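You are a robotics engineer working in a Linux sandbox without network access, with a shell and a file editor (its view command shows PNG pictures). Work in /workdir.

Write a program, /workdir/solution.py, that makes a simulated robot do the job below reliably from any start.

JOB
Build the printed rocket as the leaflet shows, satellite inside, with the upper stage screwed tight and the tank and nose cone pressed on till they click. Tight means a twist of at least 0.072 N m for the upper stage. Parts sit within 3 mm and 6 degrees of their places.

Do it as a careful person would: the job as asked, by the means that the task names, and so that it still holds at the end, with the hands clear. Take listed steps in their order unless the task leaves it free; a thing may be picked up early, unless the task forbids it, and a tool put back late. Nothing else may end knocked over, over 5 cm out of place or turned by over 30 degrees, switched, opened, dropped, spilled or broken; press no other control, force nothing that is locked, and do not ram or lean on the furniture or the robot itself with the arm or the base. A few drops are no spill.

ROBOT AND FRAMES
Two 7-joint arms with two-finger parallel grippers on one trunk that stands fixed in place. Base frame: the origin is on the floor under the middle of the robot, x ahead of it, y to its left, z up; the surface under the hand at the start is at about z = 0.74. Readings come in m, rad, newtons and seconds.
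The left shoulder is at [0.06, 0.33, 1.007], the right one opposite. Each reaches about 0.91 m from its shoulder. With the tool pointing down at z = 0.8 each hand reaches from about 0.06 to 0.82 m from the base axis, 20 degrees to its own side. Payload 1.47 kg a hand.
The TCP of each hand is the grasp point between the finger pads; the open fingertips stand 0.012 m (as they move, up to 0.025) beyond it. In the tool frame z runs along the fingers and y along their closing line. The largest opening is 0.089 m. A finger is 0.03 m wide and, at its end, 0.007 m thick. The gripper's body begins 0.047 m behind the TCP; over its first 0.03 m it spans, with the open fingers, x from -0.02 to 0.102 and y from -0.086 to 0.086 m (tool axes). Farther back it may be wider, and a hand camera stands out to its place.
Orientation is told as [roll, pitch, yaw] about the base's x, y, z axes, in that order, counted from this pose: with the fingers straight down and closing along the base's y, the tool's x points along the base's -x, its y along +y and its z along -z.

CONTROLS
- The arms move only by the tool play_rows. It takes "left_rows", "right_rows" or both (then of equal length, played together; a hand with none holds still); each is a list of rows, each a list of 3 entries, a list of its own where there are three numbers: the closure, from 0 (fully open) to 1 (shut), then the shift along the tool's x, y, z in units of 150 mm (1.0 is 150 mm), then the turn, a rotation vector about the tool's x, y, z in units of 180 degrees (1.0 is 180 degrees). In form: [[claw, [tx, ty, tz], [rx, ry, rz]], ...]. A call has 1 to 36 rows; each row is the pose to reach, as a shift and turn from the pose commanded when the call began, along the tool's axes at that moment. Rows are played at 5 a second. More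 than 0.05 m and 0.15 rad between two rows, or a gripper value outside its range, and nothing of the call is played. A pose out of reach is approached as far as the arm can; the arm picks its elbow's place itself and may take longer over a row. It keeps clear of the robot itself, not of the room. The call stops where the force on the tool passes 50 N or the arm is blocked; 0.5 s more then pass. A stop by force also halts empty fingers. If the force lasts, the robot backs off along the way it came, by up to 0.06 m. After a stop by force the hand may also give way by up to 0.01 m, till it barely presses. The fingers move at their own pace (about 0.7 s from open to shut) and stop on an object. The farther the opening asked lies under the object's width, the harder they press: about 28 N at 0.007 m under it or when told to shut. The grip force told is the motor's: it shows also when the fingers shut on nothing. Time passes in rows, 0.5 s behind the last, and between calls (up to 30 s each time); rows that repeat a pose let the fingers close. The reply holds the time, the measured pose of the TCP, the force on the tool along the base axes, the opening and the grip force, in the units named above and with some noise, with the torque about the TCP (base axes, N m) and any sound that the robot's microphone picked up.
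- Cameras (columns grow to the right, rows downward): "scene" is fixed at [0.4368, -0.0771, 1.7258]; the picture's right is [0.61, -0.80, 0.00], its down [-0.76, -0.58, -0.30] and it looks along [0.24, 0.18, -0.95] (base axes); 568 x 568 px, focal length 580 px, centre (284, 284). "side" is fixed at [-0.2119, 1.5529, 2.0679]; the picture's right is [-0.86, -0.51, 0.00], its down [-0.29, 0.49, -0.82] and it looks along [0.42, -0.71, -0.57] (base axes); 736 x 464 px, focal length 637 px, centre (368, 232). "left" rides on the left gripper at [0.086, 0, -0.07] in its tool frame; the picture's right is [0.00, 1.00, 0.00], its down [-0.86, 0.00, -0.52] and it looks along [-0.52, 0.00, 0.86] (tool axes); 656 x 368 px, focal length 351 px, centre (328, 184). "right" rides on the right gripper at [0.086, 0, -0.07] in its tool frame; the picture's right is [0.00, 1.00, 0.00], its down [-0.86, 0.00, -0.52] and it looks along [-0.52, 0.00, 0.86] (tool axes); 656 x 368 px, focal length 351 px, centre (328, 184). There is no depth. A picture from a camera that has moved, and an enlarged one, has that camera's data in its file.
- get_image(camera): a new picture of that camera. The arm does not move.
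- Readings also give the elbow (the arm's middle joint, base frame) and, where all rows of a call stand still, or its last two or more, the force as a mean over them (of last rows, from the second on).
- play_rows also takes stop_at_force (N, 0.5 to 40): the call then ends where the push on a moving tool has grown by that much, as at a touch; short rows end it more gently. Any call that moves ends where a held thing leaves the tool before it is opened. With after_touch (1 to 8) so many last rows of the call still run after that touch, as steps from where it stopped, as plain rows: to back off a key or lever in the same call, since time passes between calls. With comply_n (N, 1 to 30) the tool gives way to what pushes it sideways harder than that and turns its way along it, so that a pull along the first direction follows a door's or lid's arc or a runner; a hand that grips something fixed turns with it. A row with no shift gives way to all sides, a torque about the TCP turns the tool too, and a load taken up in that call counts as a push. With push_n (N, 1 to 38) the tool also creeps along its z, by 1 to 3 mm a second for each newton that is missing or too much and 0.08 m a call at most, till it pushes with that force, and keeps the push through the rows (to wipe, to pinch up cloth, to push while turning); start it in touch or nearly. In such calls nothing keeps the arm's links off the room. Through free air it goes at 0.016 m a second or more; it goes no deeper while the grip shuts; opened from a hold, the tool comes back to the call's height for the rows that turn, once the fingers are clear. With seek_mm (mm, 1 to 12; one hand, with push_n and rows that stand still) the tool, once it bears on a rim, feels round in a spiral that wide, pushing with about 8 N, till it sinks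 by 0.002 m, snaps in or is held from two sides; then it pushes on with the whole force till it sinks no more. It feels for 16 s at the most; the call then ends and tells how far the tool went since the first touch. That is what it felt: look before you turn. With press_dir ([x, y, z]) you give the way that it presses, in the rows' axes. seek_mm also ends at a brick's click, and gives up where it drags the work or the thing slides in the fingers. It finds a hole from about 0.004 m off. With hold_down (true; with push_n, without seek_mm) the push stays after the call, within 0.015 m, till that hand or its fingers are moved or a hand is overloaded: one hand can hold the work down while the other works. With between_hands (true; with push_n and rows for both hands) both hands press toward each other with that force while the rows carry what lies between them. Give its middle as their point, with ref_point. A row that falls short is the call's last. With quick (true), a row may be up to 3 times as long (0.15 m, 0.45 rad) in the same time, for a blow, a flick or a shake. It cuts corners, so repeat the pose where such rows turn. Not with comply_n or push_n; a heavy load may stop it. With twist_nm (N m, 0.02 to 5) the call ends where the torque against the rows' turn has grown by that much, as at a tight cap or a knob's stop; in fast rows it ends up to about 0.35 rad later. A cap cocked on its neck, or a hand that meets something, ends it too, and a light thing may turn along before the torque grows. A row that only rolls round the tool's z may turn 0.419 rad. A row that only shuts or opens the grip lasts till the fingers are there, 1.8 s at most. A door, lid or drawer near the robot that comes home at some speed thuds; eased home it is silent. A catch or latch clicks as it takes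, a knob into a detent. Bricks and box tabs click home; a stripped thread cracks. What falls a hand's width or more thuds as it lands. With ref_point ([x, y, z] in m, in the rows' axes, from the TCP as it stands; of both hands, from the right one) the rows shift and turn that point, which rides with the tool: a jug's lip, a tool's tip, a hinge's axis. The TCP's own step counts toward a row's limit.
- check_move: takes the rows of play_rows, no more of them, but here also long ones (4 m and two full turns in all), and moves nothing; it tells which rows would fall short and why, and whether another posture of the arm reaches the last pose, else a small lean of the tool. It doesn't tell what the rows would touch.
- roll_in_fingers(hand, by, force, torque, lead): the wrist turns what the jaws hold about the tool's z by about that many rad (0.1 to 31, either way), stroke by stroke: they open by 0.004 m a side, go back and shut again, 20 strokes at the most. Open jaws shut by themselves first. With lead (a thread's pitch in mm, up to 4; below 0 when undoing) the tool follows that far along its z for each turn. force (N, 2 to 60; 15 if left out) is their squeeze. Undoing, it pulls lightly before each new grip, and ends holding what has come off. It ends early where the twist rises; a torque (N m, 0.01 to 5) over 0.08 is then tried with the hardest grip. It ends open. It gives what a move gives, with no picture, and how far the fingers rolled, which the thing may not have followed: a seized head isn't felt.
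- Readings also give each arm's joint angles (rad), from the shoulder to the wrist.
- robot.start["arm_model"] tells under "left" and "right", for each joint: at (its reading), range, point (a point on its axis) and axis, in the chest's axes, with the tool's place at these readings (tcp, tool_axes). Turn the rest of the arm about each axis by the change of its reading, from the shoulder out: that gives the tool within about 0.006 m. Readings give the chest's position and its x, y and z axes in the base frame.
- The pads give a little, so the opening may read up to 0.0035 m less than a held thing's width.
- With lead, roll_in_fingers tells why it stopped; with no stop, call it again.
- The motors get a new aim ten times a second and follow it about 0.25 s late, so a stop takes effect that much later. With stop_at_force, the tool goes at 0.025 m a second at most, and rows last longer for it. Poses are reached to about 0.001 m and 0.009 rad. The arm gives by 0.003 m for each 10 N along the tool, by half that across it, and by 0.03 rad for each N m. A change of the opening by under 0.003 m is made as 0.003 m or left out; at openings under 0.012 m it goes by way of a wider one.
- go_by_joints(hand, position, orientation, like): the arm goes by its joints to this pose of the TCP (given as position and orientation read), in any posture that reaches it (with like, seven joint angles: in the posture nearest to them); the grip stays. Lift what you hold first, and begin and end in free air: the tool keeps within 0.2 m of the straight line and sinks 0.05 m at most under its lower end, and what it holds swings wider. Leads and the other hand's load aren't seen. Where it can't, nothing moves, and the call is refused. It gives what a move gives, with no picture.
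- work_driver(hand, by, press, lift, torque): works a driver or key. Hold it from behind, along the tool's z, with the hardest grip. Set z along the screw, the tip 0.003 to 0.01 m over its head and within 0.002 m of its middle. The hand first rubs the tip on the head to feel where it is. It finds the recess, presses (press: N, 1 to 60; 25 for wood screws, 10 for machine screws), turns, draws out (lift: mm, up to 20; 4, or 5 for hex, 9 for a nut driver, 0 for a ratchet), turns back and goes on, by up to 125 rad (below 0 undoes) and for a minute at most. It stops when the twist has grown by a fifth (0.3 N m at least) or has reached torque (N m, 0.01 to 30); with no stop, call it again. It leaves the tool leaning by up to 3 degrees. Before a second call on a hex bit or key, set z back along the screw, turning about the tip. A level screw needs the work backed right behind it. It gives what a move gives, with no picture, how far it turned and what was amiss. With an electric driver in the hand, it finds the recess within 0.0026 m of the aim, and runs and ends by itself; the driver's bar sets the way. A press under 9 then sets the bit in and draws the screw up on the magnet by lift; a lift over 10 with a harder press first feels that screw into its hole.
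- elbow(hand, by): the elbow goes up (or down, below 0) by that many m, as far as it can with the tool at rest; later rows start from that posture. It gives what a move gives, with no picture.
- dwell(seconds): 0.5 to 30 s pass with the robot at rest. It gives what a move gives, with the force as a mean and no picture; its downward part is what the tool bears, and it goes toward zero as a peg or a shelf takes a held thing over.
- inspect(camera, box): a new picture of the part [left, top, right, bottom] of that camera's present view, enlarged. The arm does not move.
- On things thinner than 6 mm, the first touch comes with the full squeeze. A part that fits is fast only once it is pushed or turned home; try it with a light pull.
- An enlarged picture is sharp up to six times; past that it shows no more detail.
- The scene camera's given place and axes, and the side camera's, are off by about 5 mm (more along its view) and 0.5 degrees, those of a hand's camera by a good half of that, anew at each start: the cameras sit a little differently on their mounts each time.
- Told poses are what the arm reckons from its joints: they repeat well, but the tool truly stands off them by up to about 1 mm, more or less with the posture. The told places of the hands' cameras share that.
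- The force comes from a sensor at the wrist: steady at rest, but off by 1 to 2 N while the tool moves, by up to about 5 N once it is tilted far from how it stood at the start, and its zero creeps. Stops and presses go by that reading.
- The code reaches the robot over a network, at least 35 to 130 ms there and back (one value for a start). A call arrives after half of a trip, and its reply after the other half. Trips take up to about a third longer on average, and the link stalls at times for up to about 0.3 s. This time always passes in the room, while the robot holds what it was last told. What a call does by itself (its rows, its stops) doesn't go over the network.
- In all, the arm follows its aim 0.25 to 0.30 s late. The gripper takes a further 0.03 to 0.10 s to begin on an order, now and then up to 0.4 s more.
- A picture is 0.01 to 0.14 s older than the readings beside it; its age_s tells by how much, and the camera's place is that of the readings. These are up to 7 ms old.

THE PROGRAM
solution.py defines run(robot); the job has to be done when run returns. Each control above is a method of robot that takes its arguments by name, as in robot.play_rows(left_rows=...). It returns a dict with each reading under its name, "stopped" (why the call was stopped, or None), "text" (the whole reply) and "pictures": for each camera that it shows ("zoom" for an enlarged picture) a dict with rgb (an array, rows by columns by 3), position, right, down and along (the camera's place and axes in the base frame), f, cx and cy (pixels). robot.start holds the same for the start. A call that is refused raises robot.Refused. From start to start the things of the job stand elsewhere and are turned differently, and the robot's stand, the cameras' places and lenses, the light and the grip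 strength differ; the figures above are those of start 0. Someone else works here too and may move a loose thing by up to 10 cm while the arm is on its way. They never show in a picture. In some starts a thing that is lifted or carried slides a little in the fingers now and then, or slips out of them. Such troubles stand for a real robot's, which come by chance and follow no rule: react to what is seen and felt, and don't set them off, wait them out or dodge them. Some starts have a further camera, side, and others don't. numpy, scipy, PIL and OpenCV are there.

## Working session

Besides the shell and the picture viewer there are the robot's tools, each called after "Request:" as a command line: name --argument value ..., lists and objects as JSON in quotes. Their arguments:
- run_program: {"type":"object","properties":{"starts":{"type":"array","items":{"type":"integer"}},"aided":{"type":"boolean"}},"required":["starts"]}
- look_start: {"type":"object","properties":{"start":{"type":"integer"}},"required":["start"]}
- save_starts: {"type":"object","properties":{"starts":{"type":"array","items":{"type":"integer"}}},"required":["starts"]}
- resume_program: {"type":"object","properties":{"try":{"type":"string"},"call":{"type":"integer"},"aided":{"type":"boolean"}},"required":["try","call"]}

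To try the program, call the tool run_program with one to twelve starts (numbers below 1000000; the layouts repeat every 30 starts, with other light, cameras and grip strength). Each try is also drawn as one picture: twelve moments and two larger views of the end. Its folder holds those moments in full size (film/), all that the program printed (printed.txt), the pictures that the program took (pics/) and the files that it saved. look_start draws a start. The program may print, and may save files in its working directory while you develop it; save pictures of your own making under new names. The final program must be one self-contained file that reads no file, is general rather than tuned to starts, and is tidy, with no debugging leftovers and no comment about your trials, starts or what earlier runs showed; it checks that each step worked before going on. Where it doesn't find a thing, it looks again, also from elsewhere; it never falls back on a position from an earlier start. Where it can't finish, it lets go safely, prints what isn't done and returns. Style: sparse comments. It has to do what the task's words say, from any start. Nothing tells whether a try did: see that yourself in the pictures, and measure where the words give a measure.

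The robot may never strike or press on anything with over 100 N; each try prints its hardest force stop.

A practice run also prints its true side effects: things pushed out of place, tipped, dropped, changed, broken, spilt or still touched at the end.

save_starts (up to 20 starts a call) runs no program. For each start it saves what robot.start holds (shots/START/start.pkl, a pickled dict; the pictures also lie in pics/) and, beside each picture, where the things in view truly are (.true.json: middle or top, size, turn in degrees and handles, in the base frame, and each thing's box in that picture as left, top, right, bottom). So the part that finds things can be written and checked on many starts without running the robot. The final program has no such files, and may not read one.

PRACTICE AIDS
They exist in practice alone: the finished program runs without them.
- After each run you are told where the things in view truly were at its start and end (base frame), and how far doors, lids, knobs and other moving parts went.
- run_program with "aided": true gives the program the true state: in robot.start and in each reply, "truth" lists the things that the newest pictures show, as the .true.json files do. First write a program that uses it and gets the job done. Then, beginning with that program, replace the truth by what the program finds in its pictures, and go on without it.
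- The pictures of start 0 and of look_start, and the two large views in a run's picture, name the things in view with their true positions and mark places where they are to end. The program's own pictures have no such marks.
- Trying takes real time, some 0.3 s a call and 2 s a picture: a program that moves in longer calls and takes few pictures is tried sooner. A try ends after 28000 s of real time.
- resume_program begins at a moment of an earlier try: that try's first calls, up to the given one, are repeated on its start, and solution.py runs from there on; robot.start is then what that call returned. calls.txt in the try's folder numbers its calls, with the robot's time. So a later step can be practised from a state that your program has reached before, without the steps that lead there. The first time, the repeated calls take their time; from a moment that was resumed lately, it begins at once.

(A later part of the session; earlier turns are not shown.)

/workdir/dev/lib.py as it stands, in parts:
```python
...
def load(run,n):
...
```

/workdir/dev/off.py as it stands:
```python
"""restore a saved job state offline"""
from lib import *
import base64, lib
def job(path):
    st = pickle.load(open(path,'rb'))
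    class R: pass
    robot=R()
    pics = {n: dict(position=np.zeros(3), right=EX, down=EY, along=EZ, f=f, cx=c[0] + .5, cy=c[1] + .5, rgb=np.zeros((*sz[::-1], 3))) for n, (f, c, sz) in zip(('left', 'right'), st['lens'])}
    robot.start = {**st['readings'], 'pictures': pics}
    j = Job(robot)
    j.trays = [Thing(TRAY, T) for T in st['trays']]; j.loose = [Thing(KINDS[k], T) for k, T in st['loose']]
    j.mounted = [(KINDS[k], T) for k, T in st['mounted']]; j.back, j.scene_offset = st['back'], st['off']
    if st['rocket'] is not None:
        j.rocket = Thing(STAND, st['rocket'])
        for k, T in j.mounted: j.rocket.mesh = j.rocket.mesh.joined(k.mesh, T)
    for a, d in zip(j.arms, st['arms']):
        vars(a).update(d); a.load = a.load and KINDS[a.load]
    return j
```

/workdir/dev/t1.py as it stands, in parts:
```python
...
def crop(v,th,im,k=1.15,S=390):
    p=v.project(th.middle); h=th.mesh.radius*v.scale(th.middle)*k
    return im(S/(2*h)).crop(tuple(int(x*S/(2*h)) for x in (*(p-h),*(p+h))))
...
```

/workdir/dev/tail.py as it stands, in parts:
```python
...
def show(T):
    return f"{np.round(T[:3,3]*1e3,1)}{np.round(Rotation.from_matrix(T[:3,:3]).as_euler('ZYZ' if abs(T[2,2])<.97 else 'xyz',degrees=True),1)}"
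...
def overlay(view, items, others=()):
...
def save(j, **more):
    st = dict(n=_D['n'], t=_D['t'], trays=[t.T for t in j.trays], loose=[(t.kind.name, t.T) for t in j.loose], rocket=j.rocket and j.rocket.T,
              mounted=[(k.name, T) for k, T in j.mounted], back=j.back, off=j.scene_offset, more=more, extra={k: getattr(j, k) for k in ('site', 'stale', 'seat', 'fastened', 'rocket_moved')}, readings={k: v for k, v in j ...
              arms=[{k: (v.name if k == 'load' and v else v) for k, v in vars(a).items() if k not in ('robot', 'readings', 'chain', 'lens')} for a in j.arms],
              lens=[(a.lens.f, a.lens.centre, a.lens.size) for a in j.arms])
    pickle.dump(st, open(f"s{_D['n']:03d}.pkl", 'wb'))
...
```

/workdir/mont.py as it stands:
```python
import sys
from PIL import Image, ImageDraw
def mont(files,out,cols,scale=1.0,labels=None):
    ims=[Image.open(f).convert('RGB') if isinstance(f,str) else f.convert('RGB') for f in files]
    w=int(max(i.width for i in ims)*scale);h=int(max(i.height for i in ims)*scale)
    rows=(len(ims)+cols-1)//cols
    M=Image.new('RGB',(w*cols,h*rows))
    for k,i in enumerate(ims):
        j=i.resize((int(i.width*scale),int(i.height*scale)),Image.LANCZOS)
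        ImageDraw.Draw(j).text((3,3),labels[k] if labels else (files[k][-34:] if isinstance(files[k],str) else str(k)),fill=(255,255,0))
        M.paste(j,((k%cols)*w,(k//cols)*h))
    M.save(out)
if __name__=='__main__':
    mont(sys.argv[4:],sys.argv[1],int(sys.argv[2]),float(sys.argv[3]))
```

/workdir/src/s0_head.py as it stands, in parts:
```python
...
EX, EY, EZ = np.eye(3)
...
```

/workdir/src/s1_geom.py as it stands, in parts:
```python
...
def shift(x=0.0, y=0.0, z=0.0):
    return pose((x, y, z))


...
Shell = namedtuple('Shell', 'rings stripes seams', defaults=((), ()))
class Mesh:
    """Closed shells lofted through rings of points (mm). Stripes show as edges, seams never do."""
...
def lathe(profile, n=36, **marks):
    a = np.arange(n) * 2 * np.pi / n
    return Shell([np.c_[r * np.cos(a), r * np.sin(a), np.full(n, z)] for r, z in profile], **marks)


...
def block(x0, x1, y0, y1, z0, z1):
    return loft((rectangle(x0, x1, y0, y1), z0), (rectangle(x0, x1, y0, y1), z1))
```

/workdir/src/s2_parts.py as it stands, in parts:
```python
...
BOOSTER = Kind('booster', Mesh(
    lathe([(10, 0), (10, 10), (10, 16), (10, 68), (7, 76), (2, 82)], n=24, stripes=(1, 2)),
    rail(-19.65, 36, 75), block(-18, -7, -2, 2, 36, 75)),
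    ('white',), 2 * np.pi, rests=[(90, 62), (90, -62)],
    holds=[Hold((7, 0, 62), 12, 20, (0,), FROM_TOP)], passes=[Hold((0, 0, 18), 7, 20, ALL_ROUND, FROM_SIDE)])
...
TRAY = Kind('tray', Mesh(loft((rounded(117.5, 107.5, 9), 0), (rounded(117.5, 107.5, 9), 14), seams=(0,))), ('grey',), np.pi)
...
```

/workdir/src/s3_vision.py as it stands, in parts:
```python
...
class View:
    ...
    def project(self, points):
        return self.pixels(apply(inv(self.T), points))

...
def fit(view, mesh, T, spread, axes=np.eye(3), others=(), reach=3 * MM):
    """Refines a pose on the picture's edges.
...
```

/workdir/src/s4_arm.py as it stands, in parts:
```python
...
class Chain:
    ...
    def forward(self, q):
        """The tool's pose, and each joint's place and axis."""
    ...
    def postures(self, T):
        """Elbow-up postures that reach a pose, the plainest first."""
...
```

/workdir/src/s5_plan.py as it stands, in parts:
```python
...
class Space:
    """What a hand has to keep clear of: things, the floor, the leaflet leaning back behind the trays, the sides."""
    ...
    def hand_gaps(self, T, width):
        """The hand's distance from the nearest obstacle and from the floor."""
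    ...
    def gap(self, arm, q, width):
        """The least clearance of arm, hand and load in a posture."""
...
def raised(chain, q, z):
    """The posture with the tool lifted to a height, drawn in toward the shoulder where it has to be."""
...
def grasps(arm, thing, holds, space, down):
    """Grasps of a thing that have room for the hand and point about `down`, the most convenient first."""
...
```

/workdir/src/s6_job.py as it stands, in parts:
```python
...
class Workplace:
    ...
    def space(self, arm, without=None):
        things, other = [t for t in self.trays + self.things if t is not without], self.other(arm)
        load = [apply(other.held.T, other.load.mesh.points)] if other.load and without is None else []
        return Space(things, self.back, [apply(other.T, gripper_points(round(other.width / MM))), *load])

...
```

View /workdir/v/a.png

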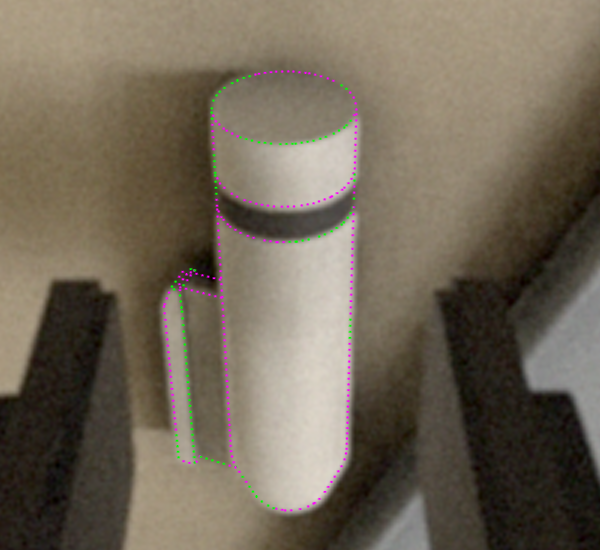

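```bash
cd /workdir/dev && sed -i 's/rests=\[(90, 62), (90, -62)\]/rests=[(90, 108), (90, -108)]/' ../src/s2_parts.py && cat > t_a.py <<'E'
from off import *
def last(run): return job(sorted(glob.glob(f'../runs/{run}/s*.pkl'))[-1])
j=last('028_start16'); a=j.arms[0]; print(a.joints, j.back, a.chain.limits.T)
goal=np.array([ 0.338,1.235,-1.1,0.686,1.,1.557,2.88 ]); sp=j.space(a)
for q in np.linspace(a.joints,goal,12):
    T,P,_=a.chain.forward(q); print(np.round(T[:3,3],3),np.round(P[3],2),f'{sp.gap(a,q,.035):.3f}',np.round(sp.hand_gaps(T,.035),3))
for z in (.9,.95,1.0): print(raised(a.chain,goal,z))
b=[t for t in j.loose if t.kind is BOOSTER][0]; print(show(b.T))
S=Space([t for t in j.trays+j.things if t is not b],j.back)
for g in grasps(a,b,BOOSTER.holds,S,-EZ):
    T=b.T@g.G; print(f'{g.cost:.1f}',g.opening,show(T),[np.round(q,2) for q in a.chain.postures(T@shift(z=-.05))])
E
python3 t_a.py; grep -A3 'grip booster' ../runs/027_start16/trace.txt | cut -c1-200 | tail -4
```

```text
[-0.428 -0.637  0.01   2.421  0.005  1.358  1.518] 0.794771228861749 [[-3.054 -2.025 -3.054 -0.052 -3.054 -1.658 -3.054]
 [ 3.054  2.059  3.054  3.159  3.054  3.107  3.054]]
[0.33  0.449 1.03 ] [-0.06  0.27  1.27] 0.050 [0.05  0.266]
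[0.372 0.454 1.043] [-0.02  0.3   1.29] 0.034 [0.034 0.276]
[0.414 0.466 1.05 ] [0.02 0.33 1.3 ] 0.021 [0.021 0.28 ]
[0.458 0.482 1.05 ] [0.07 0.35 1.3 ] 0.004 [0.004 0.278]
[0.502 0.498 1.044] [0.12 0.36 1.3 ] -0.018 [-0.018  0.271]
[0.546 0.511 1.033] [0.17 0.36 1.28] -0.029 [-0.029  0.26 ]
[0.59  0.517 1.019] [0.21 0.36 1.26] -0.028 [-0.028  0.247]
[0.634 0.512 1.003] [0.25 0.35 1.23] -0.012 [-0.012  0.231]
[0.677 0.492 0.982] [0.28 0.34 1.2 ] 0.020 [0.022 0.212]
[0.716 0.455 0.956] [0.31 0.32 1.16] 0.068 [0.072 0.187]
[0.748 0.398 0.92 ] [0.33 0.3  1.12] 0.099 [0.099 0.152]
[0.765 0.325 0.87 ] [0.34 0.28 1.08] 0.024 [0.024 0.102]
[ 0.447  1.117 -1.1    0.887  0.93   1.534  2.826]
[ 0.358  1.095 -1.1    0.704  0.919  1.662  2.882]
[ 0.388  0.994 -1.1    0.74   0.856  1.72   2.877]
[758.07 325.33 745.48] [-0.06  0.13  0.02]
3.0 0.034 [765.24 325.4  820.45] [-156.72  179.86 -156.74] [array([ 0.34,  1.23, -1.1 ,  0.69,  1.  ,  1.56,  2.88]), array([-0.32,  1.24,  1.1 ,  0.69, -1.  ,  1.56, -2.87])]
3.3 0.027 [765.24 325.4  820.45] [-156.72  179.86 -156.74] [array([ 0.34,  1.23, -1.1 ,  0.69,  1.  ,  1.56,  2.88]), array([-0.32,  1.24,  1.1 ,  0.69, -1.  ,  1.56, -2.87])]
3.6 0.034 [763.43 325.4  820.33] [ -0.38 172.13  -0.4 ] [array([ 0.37,  0.87, -0.6 ,  1.2 ,  0.52,  1.07,  2.9 ]), array([-0.36,  0.87,  0.6 ,  1.2 , -0.52,  1.07, -2.89]), array([ 0.59,  1.09, -1.1 ,  1.16,  0.99,  1.26,  2.73]), array([-0.57,  1.09,  1.1 ,  1.16, -0.99,  1.26, -2.72])]
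3.6 0.034 [767.05 325.4  820.32] [-179.59  171.87 -179.61] []
3.9 0.027 [763.43 325.4  820.33] [ -0.38 172.13  -0.4 ] [array([ 0.37,  0.87, -0.6 ,  1.2 ,  0.52,  1.07,  2.9 ]), array([-0.36,  0.87,  0.6 ,  1.2 , -0.52,  1.07, -2.89]), array([ 0.59,  1.09, -1.1 ,  1.16,  0.99,  1.26,  2.73]), array([-0.57,  1.09,  1.1 ,  1.16, -0.99,  1.26, -2.72])]
3.9 0.027 [767.05 325.4  820.32] [-179.59  171.87 -179.61] []
4.1 0.034 [761.66 325.4  819.96] [ -0.17 164.13  -0.2 ] [array([ 0.46,  0.74, -0.6 ,  1.48,  0.55,  0.79,  2.84]), array([-0.44,  0.74,  0.6 ,  1.48, -0.55,  0.79, -2.82]), array([ 0.73,  1.  , -1.1 ,  1.44,  1.05,  1.02,  2.62]), array([-0.72,  1.  ,  1.1 ,  1.44, -1.05,  1.02, -2.61])]
4.3 0.034 [768.82 325.4  819.94] [-179.79  163.87 -179.8 ] []
4.3 0.027 [761.66 325.4  819.96] [ -0.17 164.13  -0.2 ] [array([ 0.46,  0.74, -0.6 ,  1.48,  0.55,  0.79,  2.84]), array([-0.44,  0.74,  0.6 ,  1.48, -0.55,  0.79, -2.82]), array([ 0.73,  1.  , -1.1 ,  1.44,  1.05,  1.02,  2.62]), array([-0.72,  1.  ,  1.1 ,  1.44, -1.05,  1.02, -2.61])]
4.5 0.034 [759.54 325.4  819.15] [ -0.09 154.13  -0.13] [array([ 0.54,  0.65, -0.6 ,  1.73,  0.69,  0.48,  2.7 ]), array([-0.52,  0.65,  0.6 ,  1.73, -0.7 ,  0.48, -2.67]), array([ 0.86,  0.93, -1.1 ,  1.67,  1.22,  0.76,  2.45]), array([-0.84,  0.93,  1.1 ,  1.67, -1.23,  0.76, -2.43])]
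4.5 0.027 [768.82 325.4  819.94] [-179.79  163.87 -179.8 ] []
4.8 0.027 [759.54 325.4  819.15] [ -0.09 154.13  -0.13] [array([ 0.54,  0.65, -0.6 ,  1.73,  0.69,  0.48,  2.7 ]), array([-0.52,  0.65,  0.6 ,  1.73, -0.7 ,  0.48, -2.67]), array([ 0.86,  0.93, -1.1 ,  1.67,  1.22,  0.76,  2.45]), array([-0.84,  0.93,  1.1 ,  1.67, -1.23,  0.76, -2.43])]
8.2 0.034 [770.93 325.4  819.12] [-179.86  153.87 -179.87] []
8.5 0.027 [770.93 325.4  819.12] [-179.86  153.87 -179.87] []
[158] grip booster [756.1 320.6 743.7][-0.1 -0.  -0.3] G [ 7.  0. 75.][180.   0. 180.] 34
    159 320.3 l play {'stop_at_force': 5} [763.1 320.8 818.5][-0.3 -0.2 -0.3] w34.7 F[0.  0.4 0.2] q[ 0.4   1.25 -1.03  0.84  0.97  1.41  2.84]  
    160 321.3 l play  [763.2 320.6 818.7][-0.3 -0.3 -0.3] w20.0 F[0.  0.5 0.6] q[ 0.41  1.25 -1.03  0.84  0.97  1.41  2.84]  
    161 322.7 l play {'stop_at_force': 8} [763.3 320.3 839.3][-0.3 -0.3 -0.3] w20.0 F[-0.3  0.2  0. ] q[ 0.39  1.22 -1.03  0.82  0.95  1.45  2.85]  
```

```bash
cd /workdir && rm -f v/a.png; python3 mont.py v/a.png 2 0.8 shots/1/pics/000_side.png shots/19/pics/000_side.png shots/8/pics/000_side.png shots/17/pics/000_side.png; python3 ls_true.py | grep -A1 '^start' | grep -o 'section tray ([^)]*\]\|fin tray ([^)]*\]' | sort | uniq -c | sort -k5 | awk '{print $NF}' | tr -d ']' | sort -n | uniq | tr '\n' ' '
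```

```text
-0.315 -0.265 -0.219 -0.215 -0.168 -0.166 -0.165 -0.164 -0.163 -0.115 0.125 0.127 0.175 0.179 0.18 0.225 0.266 0.27 0.275 0.279 0.325 
```

View /workdir/v/a.png

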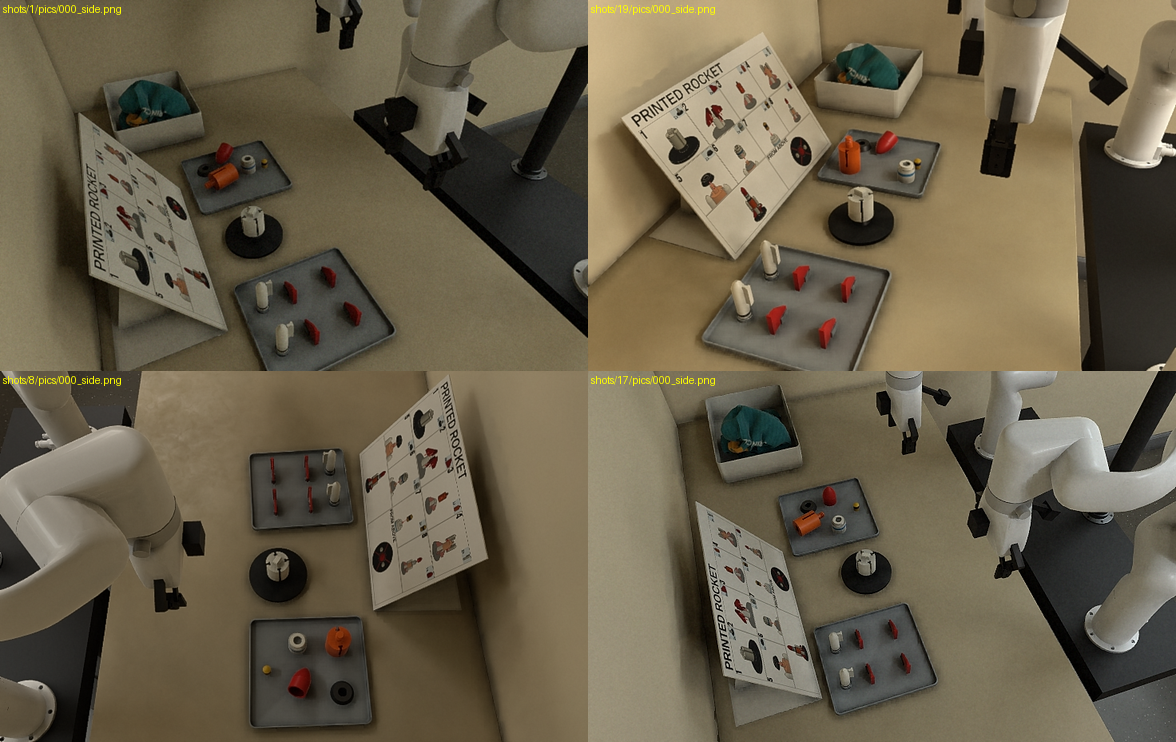

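```bash
cd /workdir/dev; cat > t_sock.py <<'E'
from off import *
def sock(x,y,hx=5.5,hy=9,h=12): return [block(x-hx,x-2.3,y-hy,y+hy,4,h),block(x+2.3,x+hx,y-hy,y+hy,4,h)]
M=Mesh(*[b for x in (-62,22) for y in (-49,41) for b in sock(x,y)],*[Shell([r+(x,y,0) for r in lathe([(13.5,4),(13.5,12),(10.5,12),(10.5,4.1)],n=24).rings]) for x in (79.8,) for y in (-45,45)])
T=shift(.625,.325,.74); ims=[]
for n in (193,195,217):
    v=load('027_start19',n); U=fit(v,TRAY.mesh,T,(3,3,.5,.2,.2,1)); print(show(U))
    for p in ((.563,.276,.744),(.705,.28,.744)):
        c=v.project(np.array(p)).astype(int)*6
        ims.append(overlay(v,[(M,U)],up=6).crop((c[0]-200,c[1]-200,c[0]+200,c[1]+200)))
W=Image.new('RGB',(1200,800))
for i,im in enumerate(ims): W.paste(im,(i//2*400,i%2*400))
W.save('../v/a.png')
E
rm -f ../v/a.png; python3 t_sock.py
```

```text
[623.77 323.6  739.86] [-0.05  0.2   0.18]
[625.28 323.74 740.33] [0.52 0.09 0.22]
[625.19 324.91 740.06] [-0.47  0.   -0.33]
```

View /workdir/v/a.png

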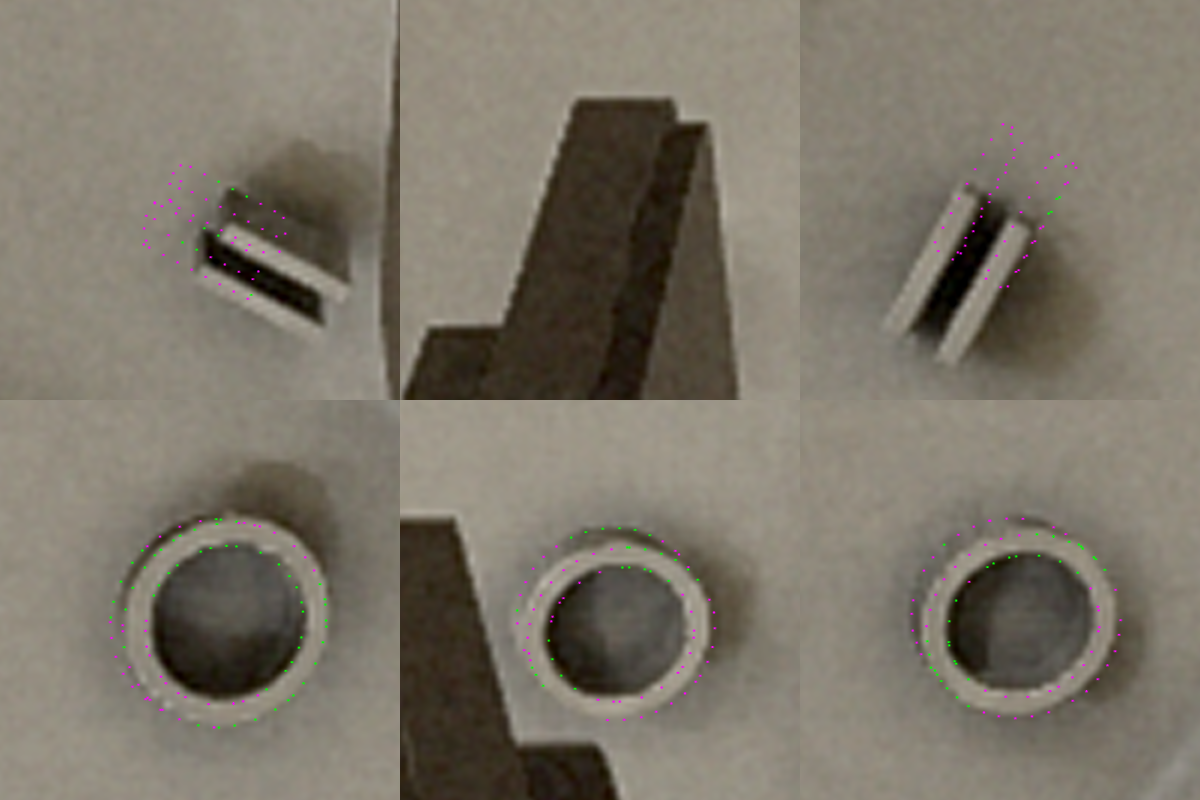

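```bash
cd /workdir && wc -l src/*.py && cat src/s0_head.py src/s1_geom.py src/s2_parts.py
```

```text
   19 src/s0_head.py
  183 src/s1_geom.py
  117 src/s2_parts.py
  286 src/s3_vision.py
  188 src/s4_arm.py
  126 src/s5_plan.py
  156 src/s6_job.py
  191 src/s7_hands.py
  252 src/s8_job.py
    7 src/s9_run.py
 1525 total
"""Builds the printed rocket: fins, tank, boosters, collar, upper stage, satellite, nose cone.

Parts are found by fitting their edge models to the pictures. The stand is drawn to where
both hands reach it from above, and a part that lies is set upright by passing it from hand
to hand. Each part is measured in the fingers, felt into its place and checked there.
"""
from collections import namedtuple
from functools import cached_property, lru_cache
from itertools import chain, product

import cv2
import numpy as np
from scipy.optimize import least_squares
from scipy.spatial import cKDTree
from scipy.spatial.transform import Rotation

MM, DEG = 1e-3, np.pi / 180
EX, EY, EZ = np.eye(3)
TABLE = 0.74
# ---------------------------------------------------------------- geometry

def rot(vector):
    return Rotation.from_rotvec(vector).as_matrix()


def rotvec(matrix):
    return Rotation.from_matrix(matrix).as_rotvec()


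def pose(position=(0, 0, 0), axes=None):
    T = np.eye(4)
    T[:3, 3] = position
    if axes is not None:
        T[:3, :3] = axes
    return T


def frame(position, axes):
    return pose(position, Rotation.from_matrix(np.transpose(axes)).as_matrix())


def shift(x=0.0, y=0.0, z=0.0):
    return pose((x, y, z))


def turn(axis, angle):
    return pose(axes=rot(np.asarray(axis, float) * angle))


def inv(T):
    return pose(-T[:3, :3].T @ T[:3, 3], T[:3, :3].T)


def apply(T, points):
    return np.asarray(points) @ T[:3, :3].T + T[:3, 3]


def from_twist(twist):
    return pose(twist[:3], rot(twist[3:]))


def to_twist(T):
    return np.r_[T[:3, 3], rotvec(T[:3, :3])]


def norm(v):
    return np.linalg.norm(v, axis=-1)


def unit(v):
    return np.asarray(v, float) / norm(v)


def wrap(angle, period=2 * np.pi):
    return (angle + period / 2) % period - period / 2


def bearing(v):
    return float(np.arctan2(v[1], v[0]))


def angle_between(a, b):
    return float(np.arccos(np.clip(unit(a) @ unit(b), -1, 1)))


def apart(A, B):
    """Distance and angle between two poses."""
    return norm(A[:3, 3] - B[:3, 3]), norm(rotvec(A[:3, :3].T @ B[:3, :3]))


def swing(a, b):
    """The smallest turn that takes direction a to direction b."""
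    axis = np.cross(a, b)
    return turn(axis / (norm(axis) + 1e-12), angle_between(a, b))


def turned_about(point, R, T):
    return pose(point) @ R @ pose(-np.asarray(point)) @ T


def upright(T):
    """The pose set level on the table."""
    return shift(T[0, 3], T[1, 3], TABLE) @ turn(EZ, bearing(T[:3, 0]))


# ---------------------------------------------------------------- meshes

Shell = namedtuple('Shell', 'rings stripes seams', defaults=((), ()))


class Mesh:
    """Closed shells lofted through rings of points (mm). Stripes show as edges, seams never do."""

    def __init__(self, *shells):
        self.shells = shells
        vertices, faces, ring_of, stripes, seams = [], [], [], [], []
        for shell in shells:
            first, n = len(vertices), len(shell.rings[0])
            vertices.extend(np.concatenate(shell.rings))
            index = first + np.arange(len(shell.rings) * n).reshape(-1, n)
            faces += [list(index[0, ::-1]), list(index[-1])]
            for low, high in zip(index, index[1:]):
                faces += [[low[i - 1], low[i], high[i], high[i - 1]] for i in range(n)]
            ring_of.extend(np.repeat(index[:, 0], n))
            stripes += [index[k, 0] for k in shell.stripes]
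            seams += [index[k, 0] for k in shell.seams]
        self.vertices = np.array(vertices) * MM
        self.sides = np.array([(f[i - 1], f[i]) for f in faces for i in range(len(f))])
        self.side_face = np.array([k for k, f in enumerate(faces) for _ in f])
        self.anchors = self.vertices[[f[0] for f in faces]]
        normals = np.zeros((len(faces), 3))
        np.add.at(normals, self.side_face, np.cross(*self.vertices[self.sides.T]))
        self.normals = normals / (norm(normals)[:, None] + 1e-15)
        order = np.lexsort(np.sort(self.sides, axis=1).T)
        self.edges = self.sides[order[::2]]
        self.edge_faces = self.side_face[order].reshape(-1, 2)
        a, b = np.array(ring_of)[self.edges.T]
        bend = np.einsum('ij,ij->i', *self.normals[self.edge_faces.T])
        along = np.diff(self.vertices[self.edges], axis=1)[:, 0]
        convex = np.einsum('ij,ij->i', np.cross(*self.normals[self.edge_faces.T]), along) > 0
        self.creased = (convex & (bend < np.cos(38 * DEG))) | ((a == b) & np.isin(a, stripes))
        self.shown = ~((a == b) & np.isin(a, seams))
        self.middle = (self.vertices.min(0) + self.vertices.max(0)) / 2
        self.radius = norm(self.vertices - self.middle).max()

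    @cached_property
    def points(self):
        """Points along all edges, a few millimetres apart."""
        ends = self.vertices[self.edges]
        points = np.concatenate([np.linspace(a, b, int(norm(b - a) / 0.002) + 2) for a, b in ends])
        return points[np.unique(np.floor(points / 0.003), axis=0, return_index=True)[1]]

    def joined(self, other, T):
        """This mesh with another one set at a pose."""
        return Mesh(*self.shells, *[shell._replace(rings=apply(T, np.array(shell.rings) * MM) / MM) for shell in other.shells])

    def outline(self, eye):
        """The edges that face an eye point, each with its outer side: 1 or -1 on the contour, 0 on a crease."""
        front = np.einsum('ij,ij->i', self.normals, eye - self.anchors) > 0
        a, b = front[self.edge_faces.T]
        seen = self.shown & ((a != b) | (self.creased & a & b))
        return self.edges[seen], (1 * a - b)[seen]

    def hides(self, T, points):
        """Which camera-frame points lie behind the mesh, T being its pose in the camera."""
        vertices = apply(T, self.vertices)
        hidden = np.zeros(len(points), bool)
        if vertices[:, 2].min() < 0.005:
            return hidden
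        flat, q = vertices[:, :2] / vertices[:, 2:], points[:, :2] / points[:, 2:]
        near = np.flatnonzero(((q > flat.min(0)) & (q < flat.max(0))).all(axis=1))
        if not len(near):
            return hidden
        normals = self.normals @ T[:3, :3].T
        offsets = np.einsum('ij,ij->i', normals, apply(T, self.anchors))
        facing = offsets[self.side_face] < 0
        a, b = flat[self.sides[facing].T].astype(np.float32)
        front, starts = np.unique(self.side_face[facing], return_index=True)
        x, y = q[near].T.astype(np.float32)[:, :, None]
        slope = (b[:, 0] - a[:, 0]) / (b[:, 1] - a[:, 1] + 1e-12)
        crossed = ((a[:, 1] > y) != (b[:, 1] > y)) & (x < a[:, 0] + (y - a[:, 1]) * slope)
        inside = np.logical_xor.reduceat(crossed, starts, axis=1)
        height = points[near] @ normals[front].T - offsets[front]
        hidden[near] = (inside & (height < -0.05 * MM)).any(axis=1)
        return hidden


def lathe(profile, n=36, **marks):
    a = np.arange(n) * 2 * np.pi / n
    return Shell([np.c_[r * np.cos(a), r * np.sin(a), np.full(n, z)] for r, z in profile], **marks)


def loft(*levels, **marks):
    return Shell([np.c_[np.array(outline, float), np.full(len(outline), z)] for outline, z in levels], **marks)


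def rectangle(x0, x1, y0, y1):
    return [(x0, y0), (x1, y0), (x1, y1), (x0, y1)]


def block(x0, x1, y0, y1, z0, z1):
    return loft((rectangle(x0, x1, y0, y1), z0), (rectangle(x0, x1, y0, y1), z1))
# ---------------------------------------------------------------- the kit

def slotted(*angles):
    """Cross-section of a 48 mm body with T-slots."""
    outline, gap, span = [], np.arcsin(2.35 / 24), 2 * np.pi / len(angles)
    slot = np.array([18.9 - 2.35j, 18.9 - 4.35j, 15 - 4.35j, 15 + 4.35j, 18.9 + 4.35j, 18.9 + 2.35j])
    arc = 24 * np.exp(1j * np.linspace(gap, span - gap, 40 // len(angles)))
    for angle in angles:
        outline.extend(np.r_[slot, arc] * np.exp(1j * angle * DEG))
    return np.c_[np.real(outline), np.imag(outline)]


def rail(back, z0, z1):
    """The head of a T-rail, tapered at its lower end."""
    head = rectangle(back, back + 3.2, -4, 4)
    return loft((rectangle(back + 0.8, back + 2.4, -2.8, 2.8), z0), (head, z0 + 3), (head, z1))


def rounded(half_x, half_y, radius):
    arc = np.linspace(0, np.pi / 2, 6)
    return [(sx * (half_x - radius) + radius * np.cos(a), sy * (half_y - radius) + radius * np.sin(a))
            for k, (sx, sy) in enumerate([(1, 1), (-1, 1), (-1, -1), (1, -1)]) for a in arc + k * np.pi / 2]


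# A way to grip: a point of the part (mm) that lies `depth` behind the fingertips, the width there,
# the tool's spins about the part's z and pitches about the closing line (degrees), and the opening
# to ask for: a hard grip would ride up a tapered part.
Hold = namedtuple('Hold', 'point depth width spins pitches shut', defaults=(0,))
ALL_ROUND, FROM_TOP, FROM_SIDE = range(0, 360, 10), (0, -8, 8, -16, 16, -26, 26), range(-70, -190, -11)


class Kind:
    """A sort of thing. `period` is the turn about its z after which it looks the same, 0 if round."""

    def __init__(self, name, mesh, colours, period, rests=(), holds=(), passes=()):
        self.name, self.mesh, self.colours, self.period = name, mesh, colours, period
        self.rests = [turn(EY, tilt * DEG) @ turn(EZ, spin * DEG) for tilt, spin in ((0, 0), *rests)]
        self.holds, self.passes = holds, passes


STAND = Kind('stand', Mesh(
    lathe([(64.9, 0), (64.9, 11)], n=72, seams=(0,)), loft((slotted(45, 135, 225, 315), 27), (slotted(45, 135, 225, 315), 74)),
    loft((rectangle(-10, 10, -6, 6), 74), (rectangle(-10, 10, -6, 6), 84), (rectangle(-8.5, 8.5, -4.5, 4.5), 86))),
    ('black',), np.pi, holds=[Hold((0, 0, 60), 17, 48, (0, 90, 180, 270), FROM_TOP)])
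FIN = Kind('fin', Mesh(
    Shell([np.array([(x, y, z) for x, z in [(1.6, 0), (47, 0), (47, 14.5), (19, 41), (9.7, 45), (1.6, 45)]]) for y in (2, -2)]),
    rail(0, 0, 45)),
    ('red',), 2 * np.pi, rests=[(90, 87), (90, -87), (-90, 0)],
    holds=[Hold((28.5, 0, 32), 10, 4, (0,), (0, 8, 16))],
    passes=[Hold((23.5, 0, 4), 2, 47, (90, 270), (-90,)), Hold((32, 0, 1), 12, 4, (0, 180), (-90,))])
BOOSTER = Kind('booster', Mesh(
    lathe([(10, 0), (10, 10), (10, 16), (10, 68), (7, 76), (2, 82)], n=24, stripes=(1, 2)),
    rail(-19.65, 36, 75), block(-18, -7, -2, 2, 36, 75)),
    ('white',), 2 * np.pi, rests=[(90, 108), (90, -108)],
    holds=[Hold((7, 0, 62), 12, 20, (0,), FROM_TOP)], passes=[Hold((0, 0, 18), 7, 20, ALL_ROUND, FROM_SIDE)])
TANK = Kind('tank', Mesh(
    lathe([(24, 0), (24, 20)], seams=(1,)), loft((slotted(0, 180), 20), (slotted(0, 180), 60), seams=(0,)),
    lathe([(8, 60), (8, 81), (6.3, 83.9)], n=24)),
    ('orange',), np.pi, rests=[(90, 0)],
    holds=[Hold((0, 0, 44), 14, 48, ALL_ROUND, FROM_TOP)], passes=[Hold((0, 0, 20), 10, 48, ALL_ROUND, FROM_SIDE)])
COLLAR = Kind('collar', Mesh(
    lathe([(8.35, 0), (24, 0), (18.65, 12), (9.2, 12), (8.35, 11.2), (8.35, 0.1)], stripes=(0,))),
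    ('black',), 0, rests=[(180, 0)],
    holds=[Hold((0, 0, 2), 1.4, 46, ALL_ROUND, FROM_TOP[:5], shut=40.5)], passes=[Hold((0, 0, 0), 6, 47, ALL_ROUND, (-180,))])
UPPER = Kind('upper stage', Mesh(
    lathe([(19, 0), (19, 18), (19, 24.4), (19, 32), (15.4, 32), (15.4, 39.2), (14.6, 40), (9.2, 40), (8.35, 39.2),
           (8.35, 32)], stripes=(1, 2))),
    ('white', 'blue'), 0, rests=[(90, 0), (180, 0)],
    holds=[Hold((0, 0, 24), 10, 38, ALL_ROUND, (0,))], passes=[Hold((0, 0, 10), 8, 38, ALL_ROUND, FROM_SIDE)])
SATELLITE = Kind('satellite', Mesh(
    lathe([(7.9, 0), (7.9, 9.1), (7.9, 16.1), (7.9, 18.2), (5, 21.9), (0.3, 24)], n=24, stripes=(1, 2))),
    ('yellow', 'blue'), 0, rests=[(90, 0)],
    holds=[Hold((0, 0, 18), 5, 16, ALL_ROUND, FROM_TOP[:3])], passes=[Hold((0, 0, -7), 6, 16, ALL_ROUND, (-90,))])
CONE = Kind('nose cone', Mesh(
    lathe([(15.9, 20), (15.9, 0.8), (16.7, 0), (19, 0), (19, 26), (17.3, 35.9), (13.5, 45), (6.8, 54.8), (0.85, 59)])),
    ('red',), 0, rests=[(90, 0), (101, 0), (112, 0)],
    holds=[Hold((0, 0, 20), 9, 38, ALL_ROUND, FROM_TOP)], passes=[Hold((0, 0, 12), 8, 38, ALL_ROUND, FROM_SIDE)])
TRAY = Kind('tray', Mesh(loft((rounded(117.5, 107.5, 9), 0), (rounded(117.5, 107.5, 9), 14), seams=(0,))), ('grey',), np.pi)
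KIT = {FIN: 4, TANK: 1, BOOSTER: 2, COLLAR: 1, UPPER: 1, SATELLITE: 1, CONE: 1}
TRAY_FLOOR = 4 * MM


class Thing:
    def __init__(self, kind, T, quality=0.0, mesh=None):
        self.kind, self.mesh, self.T, self.quality = kind, mesh or kind.mesh, T, quality

    @property
    def middle(self):
        return apply(self.T, self.mesh.middle)

    @property
    def tilt(self):
        return angle_between(self.T[:3, 2], EZ)


# One step of the leaflet: the part, its places on the stand, and the heights above its place (mm)
# at which it is clear of everything, at which it enters, and at which it rests until it is fastened.
Step = namedtuple('Step', 'kind seats clear entry rest')


def seats(angles, radius, height):
    return [turn(EZ, a * DEG) @ shift(radius * MM, 0, height * MM) for a in angles]


STEPS = [
    *[Step(FIN, seats([a], 15.35, 28), 46, 46, 0) for a in (45, 135, 225, 315)],
    Step(TANK, seats((0, 180), 0, 74), 12, 12, 0.7),
    *[Step(BOOSTER, seats([a], 35, 58), 40, 40, 0) for a in (0, 180)],
    Step(COLLAR, seats(ALL_ROUND, 0, 134), 24, 24, 0),
    Step(UPPER, seats(ALL_ROUND, 0, 146), 12, 12, 6),
    Step(SATELLITE, seats(ALL_ROUND, 0, 178), 8, 8, 0),
    Step(CONE, seats(ALL_ROUND, 0, 178), 24, 8, 0.5)]


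def hover_over(step):
    """Where a part waits before it goes in, seen from its seat."""
    return shift(x=6 * MM * (step.kind in (FIN, BOOSTER)), z=(step.clear + 10) * MM)
```

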